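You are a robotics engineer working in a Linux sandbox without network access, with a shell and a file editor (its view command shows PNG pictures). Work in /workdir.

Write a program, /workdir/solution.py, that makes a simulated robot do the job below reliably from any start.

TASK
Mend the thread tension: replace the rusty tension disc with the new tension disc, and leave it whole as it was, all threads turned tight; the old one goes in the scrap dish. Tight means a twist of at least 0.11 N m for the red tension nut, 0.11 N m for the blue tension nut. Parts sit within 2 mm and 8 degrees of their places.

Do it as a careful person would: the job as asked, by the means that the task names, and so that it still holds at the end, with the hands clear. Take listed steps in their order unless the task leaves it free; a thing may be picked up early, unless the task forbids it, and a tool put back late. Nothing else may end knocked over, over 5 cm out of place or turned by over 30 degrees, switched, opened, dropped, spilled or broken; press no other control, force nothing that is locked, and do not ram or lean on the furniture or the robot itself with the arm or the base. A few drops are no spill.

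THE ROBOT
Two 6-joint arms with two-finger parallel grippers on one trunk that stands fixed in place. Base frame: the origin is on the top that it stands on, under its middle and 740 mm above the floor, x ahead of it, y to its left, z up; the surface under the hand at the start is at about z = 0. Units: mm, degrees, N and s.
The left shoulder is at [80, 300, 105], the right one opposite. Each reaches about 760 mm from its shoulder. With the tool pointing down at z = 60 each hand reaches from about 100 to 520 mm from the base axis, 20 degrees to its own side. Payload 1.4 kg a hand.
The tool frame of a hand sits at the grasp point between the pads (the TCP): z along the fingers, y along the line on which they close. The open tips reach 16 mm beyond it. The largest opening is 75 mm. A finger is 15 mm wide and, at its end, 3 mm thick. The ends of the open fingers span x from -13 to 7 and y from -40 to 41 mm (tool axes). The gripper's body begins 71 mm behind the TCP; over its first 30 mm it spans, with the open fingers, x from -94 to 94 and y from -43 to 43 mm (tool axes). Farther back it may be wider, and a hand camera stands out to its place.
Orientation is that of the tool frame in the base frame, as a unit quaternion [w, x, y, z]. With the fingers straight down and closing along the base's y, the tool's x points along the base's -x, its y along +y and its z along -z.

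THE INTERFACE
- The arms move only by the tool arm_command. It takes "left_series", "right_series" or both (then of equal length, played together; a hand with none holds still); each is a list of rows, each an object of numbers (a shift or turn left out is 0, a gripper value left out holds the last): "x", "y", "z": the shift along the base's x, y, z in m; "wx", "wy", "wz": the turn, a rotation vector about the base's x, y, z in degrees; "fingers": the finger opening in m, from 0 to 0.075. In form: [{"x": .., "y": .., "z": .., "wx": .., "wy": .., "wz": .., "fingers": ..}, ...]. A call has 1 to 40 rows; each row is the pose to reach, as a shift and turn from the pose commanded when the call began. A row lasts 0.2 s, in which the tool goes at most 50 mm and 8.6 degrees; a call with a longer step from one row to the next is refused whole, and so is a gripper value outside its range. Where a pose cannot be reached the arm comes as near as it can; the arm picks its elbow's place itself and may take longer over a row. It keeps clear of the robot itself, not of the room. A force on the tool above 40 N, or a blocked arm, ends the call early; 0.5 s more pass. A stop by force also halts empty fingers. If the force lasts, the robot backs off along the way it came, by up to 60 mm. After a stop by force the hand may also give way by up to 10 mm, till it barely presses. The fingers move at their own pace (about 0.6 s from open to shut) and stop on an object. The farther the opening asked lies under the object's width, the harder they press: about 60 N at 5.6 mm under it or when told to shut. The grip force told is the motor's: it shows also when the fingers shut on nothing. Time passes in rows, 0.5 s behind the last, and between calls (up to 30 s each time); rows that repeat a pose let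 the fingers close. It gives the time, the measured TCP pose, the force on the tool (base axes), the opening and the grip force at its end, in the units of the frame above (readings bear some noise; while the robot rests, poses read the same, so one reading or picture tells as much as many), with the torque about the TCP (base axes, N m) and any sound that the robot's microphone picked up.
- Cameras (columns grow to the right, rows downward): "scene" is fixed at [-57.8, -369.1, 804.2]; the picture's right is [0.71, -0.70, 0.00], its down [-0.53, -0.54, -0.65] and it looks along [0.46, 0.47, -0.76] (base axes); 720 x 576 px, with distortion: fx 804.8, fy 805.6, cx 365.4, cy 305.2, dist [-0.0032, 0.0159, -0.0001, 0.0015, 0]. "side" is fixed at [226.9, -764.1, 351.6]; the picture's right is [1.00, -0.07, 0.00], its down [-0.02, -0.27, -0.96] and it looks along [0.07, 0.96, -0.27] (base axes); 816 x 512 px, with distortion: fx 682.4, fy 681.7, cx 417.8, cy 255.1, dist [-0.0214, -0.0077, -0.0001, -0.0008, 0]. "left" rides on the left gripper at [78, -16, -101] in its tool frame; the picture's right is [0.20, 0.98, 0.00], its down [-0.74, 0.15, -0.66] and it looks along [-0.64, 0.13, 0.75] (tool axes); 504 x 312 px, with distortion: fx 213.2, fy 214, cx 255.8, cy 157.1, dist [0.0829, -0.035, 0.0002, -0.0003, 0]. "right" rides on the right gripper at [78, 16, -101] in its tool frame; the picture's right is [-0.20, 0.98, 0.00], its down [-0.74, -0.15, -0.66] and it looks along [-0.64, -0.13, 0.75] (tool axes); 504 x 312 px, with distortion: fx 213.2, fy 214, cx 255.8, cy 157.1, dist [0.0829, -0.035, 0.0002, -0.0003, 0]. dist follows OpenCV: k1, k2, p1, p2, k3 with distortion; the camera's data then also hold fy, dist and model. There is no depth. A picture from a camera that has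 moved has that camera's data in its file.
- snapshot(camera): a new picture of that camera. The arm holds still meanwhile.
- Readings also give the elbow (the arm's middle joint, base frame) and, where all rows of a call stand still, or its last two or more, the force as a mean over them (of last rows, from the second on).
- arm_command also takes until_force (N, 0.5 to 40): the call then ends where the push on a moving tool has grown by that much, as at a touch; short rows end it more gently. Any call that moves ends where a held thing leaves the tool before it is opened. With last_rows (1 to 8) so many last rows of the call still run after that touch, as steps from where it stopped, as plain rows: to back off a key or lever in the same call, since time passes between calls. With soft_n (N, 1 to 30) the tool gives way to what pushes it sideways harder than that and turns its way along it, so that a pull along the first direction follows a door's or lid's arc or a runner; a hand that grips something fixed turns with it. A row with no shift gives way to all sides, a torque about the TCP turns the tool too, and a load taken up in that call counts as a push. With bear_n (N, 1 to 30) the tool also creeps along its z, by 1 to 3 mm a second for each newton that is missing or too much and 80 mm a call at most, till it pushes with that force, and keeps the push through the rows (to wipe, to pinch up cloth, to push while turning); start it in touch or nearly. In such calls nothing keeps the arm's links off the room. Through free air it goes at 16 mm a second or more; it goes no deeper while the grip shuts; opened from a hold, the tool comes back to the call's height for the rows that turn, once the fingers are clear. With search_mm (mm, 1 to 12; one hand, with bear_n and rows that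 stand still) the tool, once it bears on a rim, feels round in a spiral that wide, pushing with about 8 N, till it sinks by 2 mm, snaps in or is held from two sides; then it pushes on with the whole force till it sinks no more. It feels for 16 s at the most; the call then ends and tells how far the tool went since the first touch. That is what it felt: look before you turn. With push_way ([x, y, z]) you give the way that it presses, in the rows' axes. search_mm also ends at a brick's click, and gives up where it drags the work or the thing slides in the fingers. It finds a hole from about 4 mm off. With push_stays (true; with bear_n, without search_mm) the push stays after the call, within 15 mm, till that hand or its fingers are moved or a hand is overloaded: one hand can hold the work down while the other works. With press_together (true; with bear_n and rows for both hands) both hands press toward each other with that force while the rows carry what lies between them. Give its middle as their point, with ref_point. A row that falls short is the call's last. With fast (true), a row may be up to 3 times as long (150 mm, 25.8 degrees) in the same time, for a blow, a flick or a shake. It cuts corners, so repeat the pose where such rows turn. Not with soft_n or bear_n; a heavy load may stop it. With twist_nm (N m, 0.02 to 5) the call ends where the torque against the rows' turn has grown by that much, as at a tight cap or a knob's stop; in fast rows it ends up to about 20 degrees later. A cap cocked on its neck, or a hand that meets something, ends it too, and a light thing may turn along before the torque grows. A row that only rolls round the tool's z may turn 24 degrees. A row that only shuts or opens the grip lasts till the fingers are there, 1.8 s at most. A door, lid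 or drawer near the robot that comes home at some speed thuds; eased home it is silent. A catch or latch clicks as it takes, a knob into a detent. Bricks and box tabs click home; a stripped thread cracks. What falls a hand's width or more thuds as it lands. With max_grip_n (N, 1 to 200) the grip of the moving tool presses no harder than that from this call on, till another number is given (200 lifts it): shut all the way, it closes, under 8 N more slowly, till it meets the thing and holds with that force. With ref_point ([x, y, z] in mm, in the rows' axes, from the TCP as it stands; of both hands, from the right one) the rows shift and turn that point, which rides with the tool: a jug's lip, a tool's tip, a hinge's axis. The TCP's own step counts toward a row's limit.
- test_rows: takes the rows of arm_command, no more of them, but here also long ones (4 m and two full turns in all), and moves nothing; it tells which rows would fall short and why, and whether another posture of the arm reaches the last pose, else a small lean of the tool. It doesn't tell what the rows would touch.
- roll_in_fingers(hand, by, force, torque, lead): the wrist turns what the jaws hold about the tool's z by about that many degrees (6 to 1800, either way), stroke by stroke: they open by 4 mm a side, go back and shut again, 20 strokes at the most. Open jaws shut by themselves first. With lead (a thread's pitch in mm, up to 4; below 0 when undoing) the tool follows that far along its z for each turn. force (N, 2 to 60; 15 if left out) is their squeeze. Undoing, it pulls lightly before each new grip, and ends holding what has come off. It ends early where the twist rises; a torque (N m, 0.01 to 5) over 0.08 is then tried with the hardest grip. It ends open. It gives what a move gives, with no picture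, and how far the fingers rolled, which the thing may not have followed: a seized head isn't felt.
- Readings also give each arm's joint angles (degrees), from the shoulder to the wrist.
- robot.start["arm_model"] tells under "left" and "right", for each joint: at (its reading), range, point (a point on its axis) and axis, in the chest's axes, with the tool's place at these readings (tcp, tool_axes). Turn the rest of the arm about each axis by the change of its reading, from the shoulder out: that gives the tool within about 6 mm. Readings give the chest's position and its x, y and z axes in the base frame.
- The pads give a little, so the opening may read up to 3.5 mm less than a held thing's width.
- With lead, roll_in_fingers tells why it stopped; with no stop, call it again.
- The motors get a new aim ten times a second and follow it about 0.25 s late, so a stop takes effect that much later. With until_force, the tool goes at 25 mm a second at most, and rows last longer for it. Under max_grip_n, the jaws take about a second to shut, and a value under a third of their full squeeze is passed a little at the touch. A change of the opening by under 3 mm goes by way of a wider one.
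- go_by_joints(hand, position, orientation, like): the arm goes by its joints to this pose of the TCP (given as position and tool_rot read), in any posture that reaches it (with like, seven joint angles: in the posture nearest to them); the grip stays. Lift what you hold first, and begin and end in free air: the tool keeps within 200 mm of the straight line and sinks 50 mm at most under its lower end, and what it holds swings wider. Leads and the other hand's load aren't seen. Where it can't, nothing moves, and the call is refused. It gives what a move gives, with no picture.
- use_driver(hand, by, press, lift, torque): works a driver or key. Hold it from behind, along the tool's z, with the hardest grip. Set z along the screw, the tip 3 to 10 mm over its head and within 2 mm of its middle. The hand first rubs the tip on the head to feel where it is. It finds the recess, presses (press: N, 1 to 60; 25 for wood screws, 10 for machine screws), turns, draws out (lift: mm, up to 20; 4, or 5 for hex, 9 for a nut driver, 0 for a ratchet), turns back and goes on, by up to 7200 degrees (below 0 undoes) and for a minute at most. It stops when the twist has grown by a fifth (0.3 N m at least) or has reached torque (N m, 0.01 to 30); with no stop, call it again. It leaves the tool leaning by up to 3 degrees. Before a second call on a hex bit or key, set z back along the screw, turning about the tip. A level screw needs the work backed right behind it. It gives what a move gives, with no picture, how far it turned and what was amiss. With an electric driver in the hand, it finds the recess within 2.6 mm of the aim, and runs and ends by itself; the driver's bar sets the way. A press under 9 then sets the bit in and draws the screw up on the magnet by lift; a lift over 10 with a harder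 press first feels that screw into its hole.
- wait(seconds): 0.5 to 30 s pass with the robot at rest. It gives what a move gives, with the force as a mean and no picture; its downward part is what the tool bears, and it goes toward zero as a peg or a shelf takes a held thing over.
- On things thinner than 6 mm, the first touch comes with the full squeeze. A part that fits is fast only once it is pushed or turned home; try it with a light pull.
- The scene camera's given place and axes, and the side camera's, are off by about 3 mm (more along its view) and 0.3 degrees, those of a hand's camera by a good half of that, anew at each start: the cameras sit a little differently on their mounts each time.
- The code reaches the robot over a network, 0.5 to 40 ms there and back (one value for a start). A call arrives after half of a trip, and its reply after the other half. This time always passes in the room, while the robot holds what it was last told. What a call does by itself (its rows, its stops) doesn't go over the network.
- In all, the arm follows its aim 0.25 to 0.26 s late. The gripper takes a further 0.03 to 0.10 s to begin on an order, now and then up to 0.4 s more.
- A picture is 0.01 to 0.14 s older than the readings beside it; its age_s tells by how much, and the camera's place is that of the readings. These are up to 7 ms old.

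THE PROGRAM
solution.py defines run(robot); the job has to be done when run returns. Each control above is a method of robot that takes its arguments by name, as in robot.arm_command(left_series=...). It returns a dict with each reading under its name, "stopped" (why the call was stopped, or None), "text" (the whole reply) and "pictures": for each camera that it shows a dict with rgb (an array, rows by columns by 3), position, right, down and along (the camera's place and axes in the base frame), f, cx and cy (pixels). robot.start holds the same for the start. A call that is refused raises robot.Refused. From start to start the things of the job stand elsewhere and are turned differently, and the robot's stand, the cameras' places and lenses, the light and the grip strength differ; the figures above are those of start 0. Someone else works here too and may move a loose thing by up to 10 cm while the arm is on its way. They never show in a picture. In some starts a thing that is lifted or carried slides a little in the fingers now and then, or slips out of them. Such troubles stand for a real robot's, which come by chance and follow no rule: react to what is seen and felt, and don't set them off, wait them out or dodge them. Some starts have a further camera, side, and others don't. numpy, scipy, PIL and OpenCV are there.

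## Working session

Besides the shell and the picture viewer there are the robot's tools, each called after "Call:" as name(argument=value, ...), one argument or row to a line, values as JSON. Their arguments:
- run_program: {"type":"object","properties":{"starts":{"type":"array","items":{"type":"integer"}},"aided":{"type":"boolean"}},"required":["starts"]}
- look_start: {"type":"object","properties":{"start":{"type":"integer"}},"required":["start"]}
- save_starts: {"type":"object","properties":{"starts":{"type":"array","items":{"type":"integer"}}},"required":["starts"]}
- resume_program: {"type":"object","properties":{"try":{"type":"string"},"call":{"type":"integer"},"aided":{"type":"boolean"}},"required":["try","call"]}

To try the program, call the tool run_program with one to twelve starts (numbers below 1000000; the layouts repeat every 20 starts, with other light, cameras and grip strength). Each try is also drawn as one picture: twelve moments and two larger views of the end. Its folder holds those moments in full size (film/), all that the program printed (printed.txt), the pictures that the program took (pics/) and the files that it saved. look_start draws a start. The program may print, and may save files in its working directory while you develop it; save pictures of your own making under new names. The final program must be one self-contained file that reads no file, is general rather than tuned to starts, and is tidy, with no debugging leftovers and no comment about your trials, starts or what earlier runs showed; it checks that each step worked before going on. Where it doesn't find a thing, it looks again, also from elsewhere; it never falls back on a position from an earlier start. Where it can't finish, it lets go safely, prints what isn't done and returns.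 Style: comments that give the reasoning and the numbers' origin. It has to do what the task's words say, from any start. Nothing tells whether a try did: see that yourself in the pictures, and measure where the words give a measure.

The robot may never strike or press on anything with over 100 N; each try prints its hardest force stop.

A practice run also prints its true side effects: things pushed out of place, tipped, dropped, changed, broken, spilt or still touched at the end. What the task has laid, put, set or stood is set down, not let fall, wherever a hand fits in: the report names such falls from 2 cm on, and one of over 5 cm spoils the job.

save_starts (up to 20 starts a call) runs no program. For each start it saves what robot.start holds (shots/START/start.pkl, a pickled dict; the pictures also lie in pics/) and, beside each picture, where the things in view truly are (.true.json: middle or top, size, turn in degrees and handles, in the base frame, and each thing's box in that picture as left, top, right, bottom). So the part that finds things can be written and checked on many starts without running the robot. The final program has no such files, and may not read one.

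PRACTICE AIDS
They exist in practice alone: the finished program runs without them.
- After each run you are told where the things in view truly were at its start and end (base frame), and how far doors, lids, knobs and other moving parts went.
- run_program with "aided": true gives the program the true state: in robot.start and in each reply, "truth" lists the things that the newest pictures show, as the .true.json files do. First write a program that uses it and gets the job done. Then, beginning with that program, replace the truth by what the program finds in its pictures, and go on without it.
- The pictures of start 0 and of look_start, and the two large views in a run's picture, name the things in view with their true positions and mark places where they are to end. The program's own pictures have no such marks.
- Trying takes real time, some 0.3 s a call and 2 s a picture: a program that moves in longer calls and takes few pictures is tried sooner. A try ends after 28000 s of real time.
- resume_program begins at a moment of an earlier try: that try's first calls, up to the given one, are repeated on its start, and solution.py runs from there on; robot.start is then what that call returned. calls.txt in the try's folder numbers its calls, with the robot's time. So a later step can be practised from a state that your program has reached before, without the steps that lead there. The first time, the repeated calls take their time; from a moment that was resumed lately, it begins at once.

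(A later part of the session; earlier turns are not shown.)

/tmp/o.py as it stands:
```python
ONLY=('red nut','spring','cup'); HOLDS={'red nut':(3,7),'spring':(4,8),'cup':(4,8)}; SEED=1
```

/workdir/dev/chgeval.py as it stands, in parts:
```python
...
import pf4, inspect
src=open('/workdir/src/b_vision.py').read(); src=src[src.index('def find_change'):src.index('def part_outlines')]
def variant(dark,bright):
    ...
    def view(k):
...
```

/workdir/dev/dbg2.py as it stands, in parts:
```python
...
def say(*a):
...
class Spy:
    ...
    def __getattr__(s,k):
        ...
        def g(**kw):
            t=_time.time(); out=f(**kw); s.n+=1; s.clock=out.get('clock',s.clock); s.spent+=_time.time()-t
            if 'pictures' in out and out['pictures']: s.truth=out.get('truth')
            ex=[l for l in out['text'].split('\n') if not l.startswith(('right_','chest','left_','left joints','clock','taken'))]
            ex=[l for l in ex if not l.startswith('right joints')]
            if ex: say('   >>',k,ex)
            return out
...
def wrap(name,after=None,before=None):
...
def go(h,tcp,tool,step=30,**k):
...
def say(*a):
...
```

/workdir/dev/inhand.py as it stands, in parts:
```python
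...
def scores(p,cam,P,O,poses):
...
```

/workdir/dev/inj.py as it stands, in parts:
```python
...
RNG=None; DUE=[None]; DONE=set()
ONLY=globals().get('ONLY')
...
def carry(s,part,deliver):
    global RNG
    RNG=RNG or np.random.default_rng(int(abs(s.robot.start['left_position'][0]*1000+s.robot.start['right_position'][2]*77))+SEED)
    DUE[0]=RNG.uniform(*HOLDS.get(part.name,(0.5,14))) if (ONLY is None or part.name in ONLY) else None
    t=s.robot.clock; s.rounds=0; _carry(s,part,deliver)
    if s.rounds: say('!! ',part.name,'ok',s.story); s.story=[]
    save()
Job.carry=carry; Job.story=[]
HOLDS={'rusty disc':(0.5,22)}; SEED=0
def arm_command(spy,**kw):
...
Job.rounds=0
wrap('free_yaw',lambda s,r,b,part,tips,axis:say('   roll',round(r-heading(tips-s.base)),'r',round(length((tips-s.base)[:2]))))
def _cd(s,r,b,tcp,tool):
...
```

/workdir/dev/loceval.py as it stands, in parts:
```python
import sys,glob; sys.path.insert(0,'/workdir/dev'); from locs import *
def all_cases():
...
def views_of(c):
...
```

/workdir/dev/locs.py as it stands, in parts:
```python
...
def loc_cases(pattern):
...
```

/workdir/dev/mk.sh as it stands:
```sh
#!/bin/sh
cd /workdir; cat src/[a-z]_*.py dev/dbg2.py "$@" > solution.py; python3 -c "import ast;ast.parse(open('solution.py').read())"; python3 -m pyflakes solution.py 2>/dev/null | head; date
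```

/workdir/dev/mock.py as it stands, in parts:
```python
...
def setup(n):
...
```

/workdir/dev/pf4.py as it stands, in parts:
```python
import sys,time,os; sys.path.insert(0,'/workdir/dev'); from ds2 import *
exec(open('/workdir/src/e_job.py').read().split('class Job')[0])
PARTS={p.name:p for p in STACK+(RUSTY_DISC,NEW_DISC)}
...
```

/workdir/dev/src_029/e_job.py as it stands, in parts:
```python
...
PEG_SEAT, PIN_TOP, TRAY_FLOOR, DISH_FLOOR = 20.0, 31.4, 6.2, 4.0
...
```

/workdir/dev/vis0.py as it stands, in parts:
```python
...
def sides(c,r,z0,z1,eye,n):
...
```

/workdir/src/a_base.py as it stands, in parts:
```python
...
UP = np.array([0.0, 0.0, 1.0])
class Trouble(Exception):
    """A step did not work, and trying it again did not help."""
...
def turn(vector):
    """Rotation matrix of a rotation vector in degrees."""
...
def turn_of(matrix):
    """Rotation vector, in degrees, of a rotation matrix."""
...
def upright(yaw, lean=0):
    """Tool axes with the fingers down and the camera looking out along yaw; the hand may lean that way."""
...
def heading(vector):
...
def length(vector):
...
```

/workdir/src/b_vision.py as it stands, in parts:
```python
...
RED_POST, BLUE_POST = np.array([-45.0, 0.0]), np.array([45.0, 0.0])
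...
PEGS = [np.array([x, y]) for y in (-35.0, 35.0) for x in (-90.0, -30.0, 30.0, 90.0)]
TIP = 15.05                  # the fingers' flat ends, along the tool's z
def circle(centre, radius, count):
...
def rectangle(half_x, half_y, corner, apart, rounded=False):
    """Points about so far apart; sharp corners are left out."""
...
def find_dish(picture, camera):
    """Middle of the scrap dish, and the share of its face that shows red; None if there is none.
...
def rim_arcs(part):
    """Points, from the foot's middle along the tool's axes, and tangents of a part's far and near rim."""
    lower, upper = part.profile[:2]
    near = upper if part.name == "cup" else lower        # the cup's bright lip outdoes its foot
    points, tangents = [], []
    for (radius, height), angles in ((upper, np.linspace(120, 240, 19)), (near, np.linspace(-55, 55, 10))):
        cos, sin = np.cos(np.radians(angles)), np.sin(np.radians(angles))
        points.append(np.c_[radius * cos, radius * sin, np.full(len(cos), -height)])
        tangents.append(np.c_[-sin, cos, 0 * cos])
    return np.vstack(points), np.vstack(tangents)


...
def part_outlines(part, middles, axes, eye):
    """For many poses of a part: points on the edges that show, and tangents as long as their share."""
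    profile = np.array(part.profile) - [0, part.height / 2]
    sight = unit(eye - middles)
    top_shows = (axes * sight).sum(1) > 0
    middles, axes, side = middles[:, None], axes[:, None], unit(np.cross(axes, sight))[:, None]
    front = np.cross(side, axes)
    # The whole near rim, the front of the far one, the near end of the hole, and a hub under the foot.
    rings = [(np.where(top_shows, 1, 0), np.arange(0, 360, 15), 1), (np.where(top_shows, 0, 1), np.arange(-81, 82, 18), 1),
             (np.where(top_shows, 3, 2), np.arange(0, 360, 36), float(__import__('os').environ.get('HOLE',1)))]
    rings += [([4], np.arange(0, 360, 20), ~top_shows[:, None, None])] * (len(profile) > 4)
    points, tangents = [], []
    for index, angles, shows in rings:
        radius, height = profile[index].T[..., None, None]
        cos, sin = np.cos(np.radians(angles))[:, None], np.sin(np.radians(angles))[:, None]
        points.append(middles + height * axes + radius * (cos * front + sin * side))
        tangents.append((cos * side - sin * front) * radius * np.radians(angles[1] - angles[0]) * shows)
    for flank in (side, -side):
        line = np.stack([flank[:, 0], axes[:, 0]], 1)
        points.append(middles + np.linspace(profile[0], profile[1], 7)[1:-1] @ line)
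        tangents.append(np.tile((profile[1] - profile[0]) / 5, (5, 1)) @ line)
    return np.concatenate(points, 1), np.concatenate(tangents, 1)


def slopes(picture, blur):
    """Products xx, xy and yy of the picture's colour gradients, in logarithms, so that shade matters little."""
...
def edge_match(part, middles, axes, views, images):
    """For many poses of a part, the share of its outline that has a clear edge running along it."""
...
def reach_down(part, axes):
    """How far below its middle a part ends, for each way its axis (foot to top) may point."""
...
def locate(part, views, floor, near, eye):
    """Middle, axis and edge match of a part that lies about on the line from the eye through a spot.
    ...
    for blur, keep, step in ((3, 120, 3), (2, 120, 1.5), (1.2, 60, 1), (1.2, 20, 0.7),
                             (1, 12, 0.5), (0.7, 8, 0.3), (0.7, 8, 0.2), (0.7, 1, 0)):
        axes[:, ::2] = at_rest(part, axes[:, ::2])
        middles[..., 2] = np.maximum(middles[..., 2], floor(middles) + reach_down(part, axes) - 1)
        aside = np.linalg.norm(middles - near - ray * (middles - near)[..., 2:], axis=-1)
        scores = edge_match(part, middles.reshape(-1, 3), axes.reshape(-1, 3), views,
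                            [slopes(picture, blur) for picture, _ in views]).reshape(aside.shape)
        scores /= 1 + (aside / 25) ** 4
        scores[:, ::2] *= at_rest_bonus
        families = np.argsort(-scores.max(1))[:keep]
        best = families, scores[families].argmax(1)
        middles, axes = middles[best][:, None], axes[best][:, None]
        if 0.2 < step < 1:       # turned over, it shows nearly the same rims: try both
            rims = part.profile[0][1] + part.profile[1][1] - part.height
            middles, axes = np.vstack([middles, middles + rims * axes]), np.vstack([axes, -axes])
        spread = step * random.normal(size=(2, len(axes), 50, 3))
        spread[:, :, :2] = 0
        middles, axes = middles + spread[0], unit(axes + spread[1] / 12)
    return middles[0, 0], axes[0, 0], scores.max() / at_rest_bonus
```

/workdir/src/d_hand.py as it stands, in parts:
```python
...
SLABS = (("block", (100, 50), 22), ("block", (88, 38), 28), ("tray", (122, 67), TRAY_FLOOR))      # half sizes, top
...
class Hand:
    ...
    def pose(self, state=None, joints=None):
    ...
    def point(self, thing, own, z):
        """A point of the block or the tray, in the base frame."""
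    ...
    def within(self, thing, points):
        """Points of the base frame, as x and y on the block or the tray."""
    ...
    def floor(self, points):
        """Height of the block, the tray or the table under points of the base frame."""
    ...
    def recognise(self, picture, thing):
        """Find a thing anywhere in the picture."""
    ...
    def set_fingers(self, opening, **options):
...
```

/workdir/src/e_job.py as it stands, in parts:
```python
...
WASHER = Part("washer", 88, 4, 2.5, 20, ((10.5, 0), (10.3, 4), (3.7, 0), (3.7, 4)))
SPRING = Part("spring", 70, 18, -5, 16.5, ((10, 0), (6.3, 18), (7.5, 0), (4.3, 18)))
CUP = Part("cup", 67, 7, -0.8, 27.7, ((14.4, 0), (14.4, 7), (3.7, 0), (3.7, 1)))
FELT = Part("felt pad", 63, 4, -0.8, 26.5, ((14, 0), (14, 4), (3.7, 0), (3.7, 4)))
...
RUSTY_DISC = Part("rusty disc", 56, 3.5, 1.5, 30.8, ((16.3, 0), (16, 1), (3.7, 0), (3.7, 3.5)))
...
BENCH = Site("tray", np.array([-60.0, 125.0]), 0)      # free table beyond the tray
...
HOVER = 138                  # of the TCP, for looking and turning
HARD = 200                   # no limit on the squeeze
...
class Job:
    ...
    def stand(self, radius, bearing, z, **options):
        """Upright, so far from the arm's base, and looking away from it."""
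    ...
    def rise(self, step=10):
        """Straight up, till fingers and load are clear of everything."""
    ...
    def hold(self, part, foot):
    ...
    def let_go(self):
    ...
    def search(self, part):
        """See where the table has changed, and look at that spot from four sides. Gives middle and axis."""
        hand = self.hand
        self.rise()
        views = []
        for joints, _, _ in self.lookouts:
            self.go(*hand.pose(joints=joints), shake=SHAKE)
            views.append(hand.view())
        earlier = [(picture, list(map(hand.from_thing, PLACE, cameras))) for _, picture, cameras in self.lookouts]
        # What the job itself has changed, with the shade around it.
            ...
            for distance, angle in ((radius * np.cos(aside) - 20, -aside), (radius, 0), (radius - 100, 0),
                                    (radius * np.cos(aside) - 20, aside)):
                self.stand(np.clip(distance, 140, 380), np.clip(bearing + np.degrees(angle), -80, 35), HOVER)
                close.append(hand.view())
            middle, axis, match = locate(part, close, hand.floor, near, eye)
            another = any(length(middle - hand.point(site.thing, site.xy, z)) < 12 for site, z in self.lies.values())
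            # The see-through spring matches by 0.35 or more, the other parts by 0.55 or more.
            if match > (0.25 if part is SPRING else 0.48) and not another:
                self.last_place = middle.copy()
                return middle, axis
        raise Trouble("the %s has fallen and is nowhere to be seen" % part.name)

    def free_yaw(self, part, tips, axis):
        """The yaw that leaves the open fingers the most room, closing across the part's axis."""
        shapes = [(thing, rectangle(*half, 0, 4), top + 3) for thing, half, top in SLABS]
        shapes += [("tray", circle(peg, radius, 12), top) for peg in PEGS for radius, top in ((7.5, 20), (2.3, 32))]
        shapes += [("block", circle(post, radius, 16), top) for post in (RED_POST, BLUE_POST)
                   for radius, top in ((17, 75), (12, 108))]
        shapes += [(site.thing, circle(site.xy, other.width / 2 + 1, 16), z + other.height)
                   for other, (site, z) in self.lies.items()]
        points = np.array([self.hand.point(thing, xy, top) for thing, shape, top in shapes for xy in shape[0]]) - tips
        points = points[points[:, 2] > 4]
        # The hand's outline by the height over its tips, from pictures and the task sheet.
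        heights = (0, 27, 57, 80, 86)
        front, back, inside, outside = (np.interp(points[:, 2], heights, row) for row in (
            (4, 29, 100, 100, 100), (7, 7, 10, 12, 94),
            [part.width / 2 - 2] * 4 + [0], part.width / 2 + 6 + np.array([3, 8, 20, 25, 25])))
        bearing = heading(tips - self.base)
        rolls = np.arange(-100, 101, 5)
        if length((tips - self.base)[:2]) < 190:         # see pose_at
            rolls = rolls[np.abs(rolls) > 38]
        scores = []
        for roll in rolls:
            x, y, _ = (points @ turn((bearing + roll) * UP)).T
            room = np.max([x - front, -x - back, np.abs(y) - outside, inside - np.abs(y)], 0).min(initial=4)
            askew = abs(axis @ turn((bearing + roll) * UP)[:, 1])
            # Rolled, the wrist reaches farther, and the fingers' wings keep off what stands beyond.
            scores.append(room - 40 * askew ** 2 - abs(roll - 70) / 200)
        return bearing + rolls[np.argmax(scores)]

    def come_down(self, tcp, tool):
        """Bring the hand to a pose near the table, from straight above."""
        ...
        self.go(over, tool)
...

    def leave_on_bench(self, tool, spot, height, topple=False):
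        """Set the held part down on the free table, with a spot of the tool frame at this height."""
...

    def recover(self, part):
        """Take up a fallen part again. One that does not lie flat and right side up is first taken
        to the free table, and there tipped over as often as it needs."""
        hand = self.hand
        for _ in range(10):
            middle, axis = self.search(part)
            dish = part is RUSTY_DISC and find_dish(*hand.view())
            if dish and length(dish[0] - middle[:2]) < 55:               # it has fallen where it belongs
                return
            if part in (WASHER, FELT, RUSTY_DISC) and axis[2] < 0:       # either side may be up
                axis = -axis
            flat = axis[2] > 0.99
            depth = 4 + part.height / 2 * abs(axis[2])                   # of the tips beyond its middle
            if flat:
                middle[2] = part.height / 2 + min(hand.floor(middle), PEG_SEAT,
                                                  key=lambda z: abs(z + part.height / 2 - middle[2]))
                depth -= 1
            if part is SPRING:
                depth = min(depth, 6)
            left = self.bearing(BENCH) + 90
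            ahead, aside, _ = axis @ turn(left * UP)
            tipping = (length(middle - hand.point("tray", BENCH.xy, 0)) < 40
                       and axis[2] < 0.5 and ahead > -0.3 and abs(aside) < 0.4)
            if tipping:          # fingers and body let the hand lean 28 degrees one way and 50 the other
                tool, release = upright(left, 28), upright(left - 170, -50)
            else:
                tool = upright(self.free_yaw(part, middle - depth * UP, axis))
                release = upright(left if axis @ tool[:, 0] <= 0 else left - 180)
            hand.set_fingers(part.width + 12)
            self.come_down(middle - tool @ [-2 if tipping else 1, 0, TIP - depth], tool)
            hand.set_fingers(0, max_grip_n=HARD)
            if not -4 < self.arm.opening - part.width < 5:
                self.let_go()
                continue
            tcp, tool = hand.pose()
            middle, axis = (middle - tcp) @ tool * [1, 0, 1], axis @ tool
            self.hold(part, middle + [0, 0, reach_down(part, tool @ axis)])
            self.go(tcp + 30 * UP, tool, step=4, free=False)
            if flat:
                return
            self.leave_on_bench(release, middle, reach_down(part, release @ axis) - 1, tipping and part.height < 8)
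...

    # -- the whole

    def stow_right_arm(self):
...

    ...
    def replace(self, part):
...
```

```bash
cd /workdir && cat > /tmp/cupo.py <<'E'
import sys; sys.path.insert(0,'/workdir/dev'); from loceval import *
C=[c for c in all_cases() if c['name']=='cup' and (c['true']['tilt']<3 or c['true']['tilt']>177)]
C+=[dict(d='x20',views=[(p.data,p.covered,cam) for p,cam in c['views']],near=c['near'],eye=c['eye'],true={'tilt':180},state=c['state']) for c in loc_cases('034_start20') if c['n'] in(527,)]
H=mk(0); D=[]
for c in C:
    V=views_of(c); H.state=c['state']; ce,a,s=locate(CUP,V,H.floor,c['near'],c['eye'])
    if ce[2]-H.floor(ce)<10 and not any(d[0]['d']==c['d']=='034_start26' for d in D): D.append((c,V,ce,[slopes(p,.7) for p,_ in V],H.floor(ce)))
for hole in ('1','2.5'):
  for prof in (((14.4,0),(14.4,7),(3.7,0),(3.7,1)),((14.4,1.5),(14.4,7),(3.7,0),(3.7,1)),((14.2,1.5),(14.4,7),(3.7,1),(3.7,1)),((14,0),(14.4,7),(3.2,0),(3.2,1)),((14,1),(14.4,7),(3.2,1),(3.2,1)),((13.6,0.5),(14.4,7),(3.4,0.5),(3.4,0.5))):
    os.environ['HOLE']=hole; P=CUP._replace(profile=prof); R={0:[],180:[]}
    for c,V,ce,ims,fl in D:
      r=[]
      for sg in (1,-1):
        m=ce.copy(); rg=np.random.default_rng(0)
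        for st in (2,1,.4):
            M=m+st*rg.normal(size=(200,3)); M[0]=m; M[:,2]=np.maximum(M[:,2],fl+2.5); sc=edge_match(P,M,np.tile(sg*UP+[1e-4,0,0],(200,1)),V,ims); m=M[sc.argmax()]
        r.append(sc.max())
      R[180*(c['true']['tilt']>90)].append(r[0]-r[1])
    print(hole,prof,'up min %.2f'%min(R[0]),'down',np.round(R[180],2))
E
python3 /tmp/cupo.py
```

```text
1 ((14.4, 0), (14.4, 7), (3.7, 0), (3.7, 1)) up min 0.07 down [-0.01  0.01  0.03]
1 ((14.4, 1.5), (14.4, 7), (3.7, 0), (3.7, 1)) up min 0.07 down [0.   0.02 0.04]
1 ((14.2, 1.5), (14.4, 7), (3.7, 1), (3.7, 1)) up min 0.09 down [-0.01  0.    0.01]
1 ((14, 0), (14.4, 7), (3.2, 0), (3.2, 1)) up min 0.11 down [0.01 0.02 0.04]
1 ((14, 1), (14.4, 7), (3.2, 1), (3.2, 1)) up min 0.10 down [0.   0.01 0.02]
1 ((13.6, 0.5), (14.4, 7), (3.4, 0.5), (3.4, 0.5)) up min 0.16 down [0.03 0.01 0.05]
2.5 ((14.4, 0), (14.4, 7), (3.7, 0), (3.7, 1)) up min 0.14 down [-0.01 -0.01  0.02]
2.5 ((14.4, 1.5), (14.4, 7), (3.7, 0), (3.7, 1)) up min 0.15 down [-0.    0.01  0.04]
2.5 ((14.2, 1.5), (14.4, 7), (3.7, 1), (3.7, 1)) up min 0.18 down [-0.03  0.01  0.01]
2.5 ((14, 0), (14.4, 7), (3.2, 0), (3.2, 1)) up min 0.18 down [-0.01 -0.    0.03]
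2.5 ((14, 1), (14.4, 7), (3.2, 1), (3.2, 1)) up min 0.18 down [-0.03  0.    0.01]
2.5 ((13.6, 0.5), (14.4, 7), (3.4, 0.5), (3.4, 0.5)) up min 0.20 down [-0.01 -0.    0.02]
```

```bash
cd /workdir && python3 - <<'E'
s=open('src/b_vision.py').read()
a=s.index("    # The whole near rim, the front"); b=s.index("    points, tangents = [], []\n    for index, angles, shows")
s=s[:a]+'''    # The whole near rim, the front of the far one, the near end of the hole, and a hub under the foot.
    # The hole counts double, as it tells the ends apart. The cup's outer wall only mirrors the table.
    near, foot_shows = top_shows.astype(int), ~top_shows[:, None, None]
    rings = [(near, np.arange(0, 360, 15), 1), (1 - near, np.arange(-81, 82, 18), 1 - foot_shows * (part.name == "cup")),
             (2 + near, np.arange(0, 360, 36), float(__import__('os').environ.get('HOLE',2)))]
    rings += [([4], np.arange(0, 360, 20), foot_shows)] * (len(profile) > 4)
'''+s[b:]
open('src/b_vision.py','w').write(s)
E
for h in 1 2; do HOLE=$h python3 dev/loceval.py | sed 's/err \[[^]]*\]//g; s/tart//g'; done
```

```text
15 030_24 spring  tilt 102 true 180 s 0.60 | 30 030_26 washer  tilt 0 true 20 s 0.80 | 58 22 upper disc  tilt 146 true 37 s 0.86 | 91 29 new disc  tilt 104 true 180 s 0.32 | 123 20 cup  tilt 0 true 180 s 0.79 | 125 20 spring  tilt 92 true 0 s 0.54 | 127 20 red nut  tilt 0 true 137 s 0.50 | 132 23 cup  tilt 0 true 180 s 0.75 | 140 25 cup  tilt 0 true 21 s 0.68 | 143 25 cup  tilt 0 true 21 s 0.68 | 154 26 spring  tilt 107 true 0 s 0.52
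11 bad of 168 >7deg 17
15 030_24 spring  tilt 102 true 180 s 0.64 | 30 030_26 washer  tilt 0 true 20 s 0.81 | 91 29 new disc  tilt 104 true 180 s 0.33 | 123 20 cup  tilt 0 true 180 s 0.80 | 125 20 spring  tilt 94 true 0 s 0.58 | 129 23 spring  tilt 102 true 0 s 0.60 | 131 23 cup  tilt 180 true 155 s 0.80 | 140 25 cup  tilt 0 true 21 s 0.71 | 146 25 cup  tilt 0 true 21 s 0.70 | 148 25 cup  tilt 0 true 21 s 0.71 | 154 26 spring  tilt 102 true 0 s 0.56
11 bad of 168 >7deg 19
```

```bash
cd /workdir && python3 - <<'E'
s=open('src/b_vision.py').read()
a=s.index("    # The whole near rim, the front"); b=s.index("    points, tangents = [], []\n    for index, angles, shows")
s=s[:a]+'''    # The whole near rim, the front of the far one, the near end of the hole, and a hub under the foot.
    # A narrow hole counts double, as it tells the ends apart.
    near = top_shows.astype(int)
    rings = [(near, np.arange(0, 360, 15), 1), (1 - near, np.arange(-81, 82, 18), 1),
             (2 + near, np.arange(0, 360, 36), 2 if profile[2, 0] < 4 else 1)]
    rings += [([4], np.arange(0, 360, 20), ~top_shows[:, None, None])] * (len(profile) > 4)
'''+s[b:]
s=s.replace('''        scores[:, ::2] *= at_rest_bonus
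''','''        scores[:, ::2] *= at_rest_bonus
        if part.name == "cup":   # turned over it matches less, as its wall then mirrors the table
            scores[axes[..., 2] < 0] *= 1.08
''')
open('src/b_vision.py','w').write(s)
E
python3 dev/loceval.py | sed 's/err \[[^]]*\]//g; s/tart//g'
```

```text
15 030_24 spring  tilt 102 true 180 s 0.60 | 30 030_26 washer  tilt 0 true 20 s 0.81 | 87 29 cup  tilt 180 true 59 s 0.60 | 91 29 new disc  tilt 104 true 180 s 0.33 | 121 20 cup  tilt 146 true 0 s 0.74 | 125 20 spring  tilt 92 true 0 s 0.54 | 131 23 cup  tilt 180 true 155 s 0.80 | 140 25 cup  tilt 0 true 21 s 0.71 | 141 25 cup  tilt 0 true 21 s 0.70 | 143 25 cup  tilt 0 true 21 s 0.71 | 144 25 cup  tilt 0 true 21 s 0.71 | 145 25 cup  tilt 0 true 21 s 0.71 | 148 25 cup  tilt 0 true 21 s 0.71 | 149 25 cup  tilt 0 true 21 s 0.70 | 154 26 spring  tilt 107 true 0 s 0.52 | 156 26 cup  tilt 137 true 0 s 0.70
16 bad of 168 >7deg 22
```

```bash
cd /workdir && python3 - <<'E'
s=open('src/b_vision.py').read()
s=s.replace("scores[axes[..., 2] < 0] *= 1.08","scores[axes[..., 2] < -0.99] *= 1.08")
open('src/b_vision.py','w').write(s)
s=open('src/e_job.py').read()
s=s.replace('''look at that spot from four sides. Gives middle and axis."""''','''look at that spot from four sides. Gives what locate does."""''')
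s=s.replace('''                self.last_place = middle.copy()
                return middle, axis
''','''                self.last_place = middle.copy()
                return middle, axis, match
''')
a=s.index("    def free_yaw("); b=s.index("    def come_down(")
s=s[:a]+'''    def free_grip(self, part, tips, axis, failed):
        """The yaw and lean that leave the open fingers the most room, closing across the part's axis."""
        shapes = [(thing, rectangle(*half, 0, 4), top + 3) for thing, half, top in SLABS]
        shapes += [("tray", circle(peg, radius, 12), top) for peg in PEGS for radius, top in ((7.5, 20), (2.3, 32))]
        shapes += [("block", circle(post, radius, 16), top) for post in (RED_POST, BLUE_POST)
                   for radius, top in ((17, 75), (12, 108))]
        shapes += [(site.thing, circle(site.xy, other.width / 2 + 1, 16), z + other.height)
                   for other, (site, z) in self.lies.items()]
        points = np.array([self.hand.point(thing, xy, top) for thing, shape, top in shapes for xy in shape[0]]) - tips
        bearing = heading(tips - self.base)

        def score(grip):
            yaw, lean = grip
            x, y, height = (points[points[:, 2] > 4] @ upright(yaw, lean) * [-1, 1, -1]).T
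            # The hand's outline by the height over its tips, from pictures and the task sheet.
            front, back, inside, outside = (np.interp(height, (0, 27, 57, 80, 86), row) for row in (
                (4, 29, 100, 100, 100), (7, 7, 10, 12, 94),
                [part.width / 2 - 2] * 4 + [0], part.width / 2 + 6 + np.array([3, 8, 20, 25, 25])))
            room = np.max([x - front, -x - back, np.abs(y) - outside, inside - np.abs(y), -height], 0).min(initial=4)
            askew = abs(axis @ upright(yaw)[:, 1])
            again = sum(length(np.subtract(grip, other)) < 18 for other in failed)
            # Rolled, the wrist reaches farther, and the fingers' wings keep off what stands beyond.
            return room - 40 * askew ** 2 - abs(lean) / 8 - 3 * again - abs(yaw - bearing - 70) / 200

        near = length((tips - self.base)[:2]) < 190      # see pose_at
        return max(((bearing + roll, lean) for roll in range(-110, 111, 5) for lean in (0, 20, -20)
                    if not (near and abs(roll) < 38)), key=score)

'''+s[b:]
a=s.index("    def recover("); b=s.index("    # -- the whole")
s=s[:a]+'''    def recover(self, part):
        """Take up a fallen part again. One that does not plainly lie flat and right side up is first
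        taken to the free table, and there tipped over as often as it needs."""
        hand, failed = self.hand, []
        for _ in range(10):
            middle, axis, match = self.search(part)
            dish = part is RUSTY_DISC and find_dish(*hand.view())
            if dish and length(dish[0] - middle[:2]) < 55:               # it has fallen where it belongs
                return
            if part in (WASHER, FELT, RUSTY_DISC) and axis[2] < 0:       # either side may be up
                axis = -axis
            flat = axis[2] > 0.99
            depth = 4 + part.height / 2 * abs(axis[2])                   # of the tips beyond its middle
            if flat:
                middle[2] = part.height / 2 + min(hand.floor(middle), PEG_SEAT,
                                                  key=lambda z: abs(z + part.height / 2 - middle[2]))
                depth -= 1
            if part is SPRING:
                depth = min(depth, 6)
            left = self.bearing(BENCH) + 90
            ahead, aside, _ = axis @ turn(left * UP)
            on_bench = length(middle - hand.point("tray", BENCH.xy, 0)) < 40
            tipping = on_bench and axis[2] < 0.5 and ahead > -0.3 and abs(aside) < 0.4
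            if tipping:          # fingers and body let the hand lean 28 degrees one way and 50 the other
                (yaw, lean), release = (left, 28), upright(left - 170, -50)
            else:
                yaw, lean = self.free_grip(part, middle - depth * UP, axis, failed)
                release = upright(left if axis @ upright(yaw)[:, 0] <= 0 else left - 180, lean)
            hand.set_fingers(part.width + 12)
            # Leaning, the fingers end in their lower corner, which then has to meet the part's middle.
            tcp = middle - upright(yaw, lean) @ [1 - lean / 9, 0, TIP - depth]
            self.come_down(tcp, upright(yaw, lean))
            if (hand.pose()[0] - tcp)[2] < 12:                           # else they stand on something
                hand.set_fingers(0, max_grip_n=HARD)
            if not -4 < self.arm.opening - part.width < 5:
                failed.append((yaw, lean))
                self.let_go()
                continue
            tcp, tool = hand.pose()
            middle, axis = (middle - tcp) @ tool * [1, 0, 1], axis @ tool
            self.hold(part, middle + [0, 0, reach_down(part, tool @ axis)])
            self.go(tcp + 30 * UP, tool, step=4, free=False)
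            if flat and axis[2] < -0.99 and (on_bench or match > 0.62):
                return
            self.leave_on_bench(release, middle, reach_down(part, release @ axis) - 1, tipping and part.height < 8)
            failed = []
        raise Trouble("the fallen %s cannot be taken up right side up" % part.name)

'''+s[b:]
open('src/e_job.py','w').write(s)
s=open('dev/inj.py').read()
s=s.replace("wrap('free_yaw',lambda s,r,b,part,tips,axis:say('   roll',round(r-heading(tips-s.base)),","wrap('free_grip',lambda s,r,b,part,tips,axis,f:say('   roll',round(r[0]-heading(tips-s.base)),'lean',r[1],")
open('dev/inj.py','w').write(s)
s=open('dev/dbg2.py').read()
s=s.replace("'clock','taken'))]","'clock','taken','stops so far'))]")
open('dev/dbg2.py','w').write(s)
E
cat dev/mock.py | head -50; cat dev/reach.py
```

```text
import sys,glob,json,time,numpy as np,traceback
sys.path.insert(0,'/workdir/dev'); import util
exec(''.join(open(f).read() for f in sorted(glob.glob('/workdir/src/[a-z]_*.py'))))
DISH={0:(325,-150),1:(284,-251),4:(300,145),10:(330,45),14:(335,-222),11:(345,-190)}
class Mock:
    class Refused(Exception): pass
    def __init__(s,n):
        s.start=util.load(n); s.n=n; s.a=Arm(s,'left'); s.q=s.a.joints.copy(); s.cmd=s.a.forward(s.q)[:2]; s.t=0; s.open=75; s.calls=0; s.pics=0; s.width=23.4; s.tz=0; s.low=[]
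    def reply(s):
        p,R,_=s.a.forward(s.q); x,y,z,w=Rotation.from_matrix(R).as_quat(); j=np.zeros(7); j[s.a.real]=s.q
        return {'left_tool_rot':[w,x,y,z],'left_position':p,'left_joint angles':j,'left_opening':s.open,'left_finger_force':0,'left_wrist_force':[0,0,0],'left_ft_torque':[0,0,s.tz],'stopped':None,'text':'','clock':s.t}
    def snapshot(s,camera): s.pics+=1; return dict(s.reply(),pictures=s.start['pictures'])
    def wait(s,seconds): s.t+=seconds; return s.reply()
    def arm_command(s,left_series=None,right_series=None,fast=False,**k):
        rows=left_series or right_series; assert len(rows)<=40; s.calls+=1; s.t+=.5+.2*len(rows)
        p0,R0=np.zeros(3),np.eye(3)
        for r in rows:
            p=np.array([r.get(a,0) for a in 'xyz'])*1000; R=turn([r.get(a,0) for a in('wx','wy','wz')])
            if length(p-p0)>(150 if fast else 50) or length(turn_of(R@R0.T))>(25.8 if fast else 8.6): raise s.Refused('step %.0f %.1f'%(length(p-p0),length(turn_of(R@R0.T))))
            p0,R0=p,R
            if left_series:
                s.q=s.a.inverse(s.cmd[0]+p,R@s.cmd[1],s.q); assert (s.q>s.a.limits[:,0]).all() and (s.q<s.a.limits[:,1]).all(),s.q
                if 'fingers' in r:
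                    o=max(r['fingers']*1000,s.width if r['fingers']<.01 else 0); s.t+=1.2 if o<s.open else .3 if o>s.open else 0; s.open=o
        if left_series: s.cmd=s.cmd[0]+p,R@s.cmd[1]
        return s.reply()
def setup(n):
    r=Mock(n); T=util.truth(n); b=T['tension block']; t=T['tension disc']
    c=np.array(t['centre'][:2])-turn(t['yaw']*UP)[:2,:2]@PEGS[3]
    def rec(h,p,thing):
        h.state[PLACE[thing]]=np.r_[b['centre'][:2],b['yaw']] if thing=='block' else np.r_[c,t['yaw']]; h.known.add(thing); return True
    Hand.recognise=rec; Hand.track=lambda *a:True
    return r
if __name__=='__main__':
  _take=Job.take
  def take(s,part,*a): getattr(s.robot,"r",s.robot).width=part.width; _take(s,part,*a)
  Job.take=take
  _t=Job.tighten
  def tighten(s,site): getattr(s.robot,"r",s.robot).tz=.3; return _t(s,site)
  Job.tighten=tighten
  _so=Job.screw_on
  def so(s): getattr(s.robot,"r",s.robot).tz=.3; _so(s)
  Job.screw_on=so
  find_held=lambda *a:0; bare_pegs=lambda *a:{3:0}; rust_heights=lambda *a:np.array([55.])
  for n in map(int,sys.argv[1:]):
    r=setup(n); find_dish=lambda p,c:(np.array(DISH.get(n,(290,-150)),float),.8); t=time.time()
    try: run(r)
    except Exception: traceback.print_exc()
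    print(n,'sim %.0f calls %d pics %d cpu %.0f'%(r.t,r.calls,r.pics,time.time()-t))
import sys; sys.path.insert(0,'/workdir/dev'); from mock import *
for n in range(20):
    r=setup(n); j=Job(r); h=j.hand; h.recognise(None,'tray'); h.recognise(None,'block')
    bench=h.point('tray',BENCH.xy,0); left=j.bearing(BENCH)+90; row=[]
    for tool in(upright(left),upright(left-180),upright(left,28),upright(left-170,-50)):
        tcp=bench+8*UP-TIP*tool[:,2]
        j.come_down(tcp,tool); p,R=h.pose(); cam=h.within('tray',p+R@[110,-16,-125]); wing=h.within('tray',p+R@[-100,0,-42])
        row.append('%d'%length(turn_of(R@tool.T))); q=h.arm.joints.round(); 
        if len(row)==3: w3=wing.round()
        j.rise()
    print(n,'r %.0f'%length((bench-j.base)[:2]),row,q,'wing',w3,'cam',cam.round())
```

```bash
cd /workdir && cat > dev/griptest.py <<'E'
import sys; sys.path.insert(0,'/workdir/dev'); from mock import *
from collections import Counter
rg=np.random.default_rng(0); cnt=Counter()
for n in range(20):
    r=setup(n); j=Job(r); h=j.hand; h.recognise(None,'tray'); h.recognise(None,'block')
    for k in range(10):
        p=h.point('block',RED_POST,0)+np.r_[rg.normal(size=2)*60+[0,30],0]; p[2]=h.floor(p)-3
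        if length(h.within('block',p)-RED_POST)<34: continue
        ax=UP if k%3 else turn(rg.uniform(0,360)*UP)[:,0]
        y,l=j.free_grip(CUP,p,ax,[]); tool=upright(y,l); cnt[l]+=1
        try:
            j.stand(250,heading(p-j.base),HOVER); j.come_down(p-TIP*tool[:,2],tool); e=length(turn_of(h.pose()[1]@tool.T)); j.rise()
            if e>5: print(n,'r %.0f'%length((p-j.base)[:2]),round(y-heading(p-j.base)),l,'off',round(e))
        except Exception as ex: print(n,'r %.0f'%length((p-j.base)[:2]),round(y-heading(p-j.base)),l,repr(ex)[:90]); r=setup(n); j=Job(r); h=j.hand; h.recognise(None,'tray'); h.recognise(None,'block')
print(cnt)
E
python3 dev/griptest.py
```

```text
0 r 432 -40 20 off 12
3 r 83 70 0 Trouble("a place is out of the arm's reach")
4 r 65 85 0 Trouble("a place is out of the arm's reach")
7 r 118 110 20 Trouble("a place is out of the arm's reach")
8 r 104 -40 -20 Trouble("a place is out of the arm's reach")
10 r 125 40 -20 Trouble("a place is out of the arm's reach")
12 r 398 -35 20 off 7
12 r 526 25 0 off 12
17 r 365 -5 20 off 6
17 r 427 -20 20 off 12
18 r 80 -60 0 Trouble("a place is out of the arm's reach")
18 r 130 110 20 Trouble("a place is out of the arm's reach")
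19 r 74 70 0 Trouble("a place is out of the arm's reach")
19 r 122 -45 -20 Trouble("a place is out of the arm's reach")
Counter({0: 91, 20: 67, -20: 16})
```

```bash
cd /workdir && python3 - <<'E'
s=open('dev/inj.py').read()
s=s.replace("if (ONLY is None or part.name in ONLY) else None","if (ONLY is None or part.name in ONLY) and RNG.uniform()<CHANCE else None").replace("; SEED=0","; SEED=0; CHANCE=1")
open('dev/inj.py','w').write(s)
E
echo "CHANCE=.35; HOLDS={p.name:(2.5,12) for p in STACK+(NEW_DISC,RUSTY_DISC)}; SEED=2" > /tmp/o.py; dev/mk.sh dev/inj.py /tmp/o.py
```

```text
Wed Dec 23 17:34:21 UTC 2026
```

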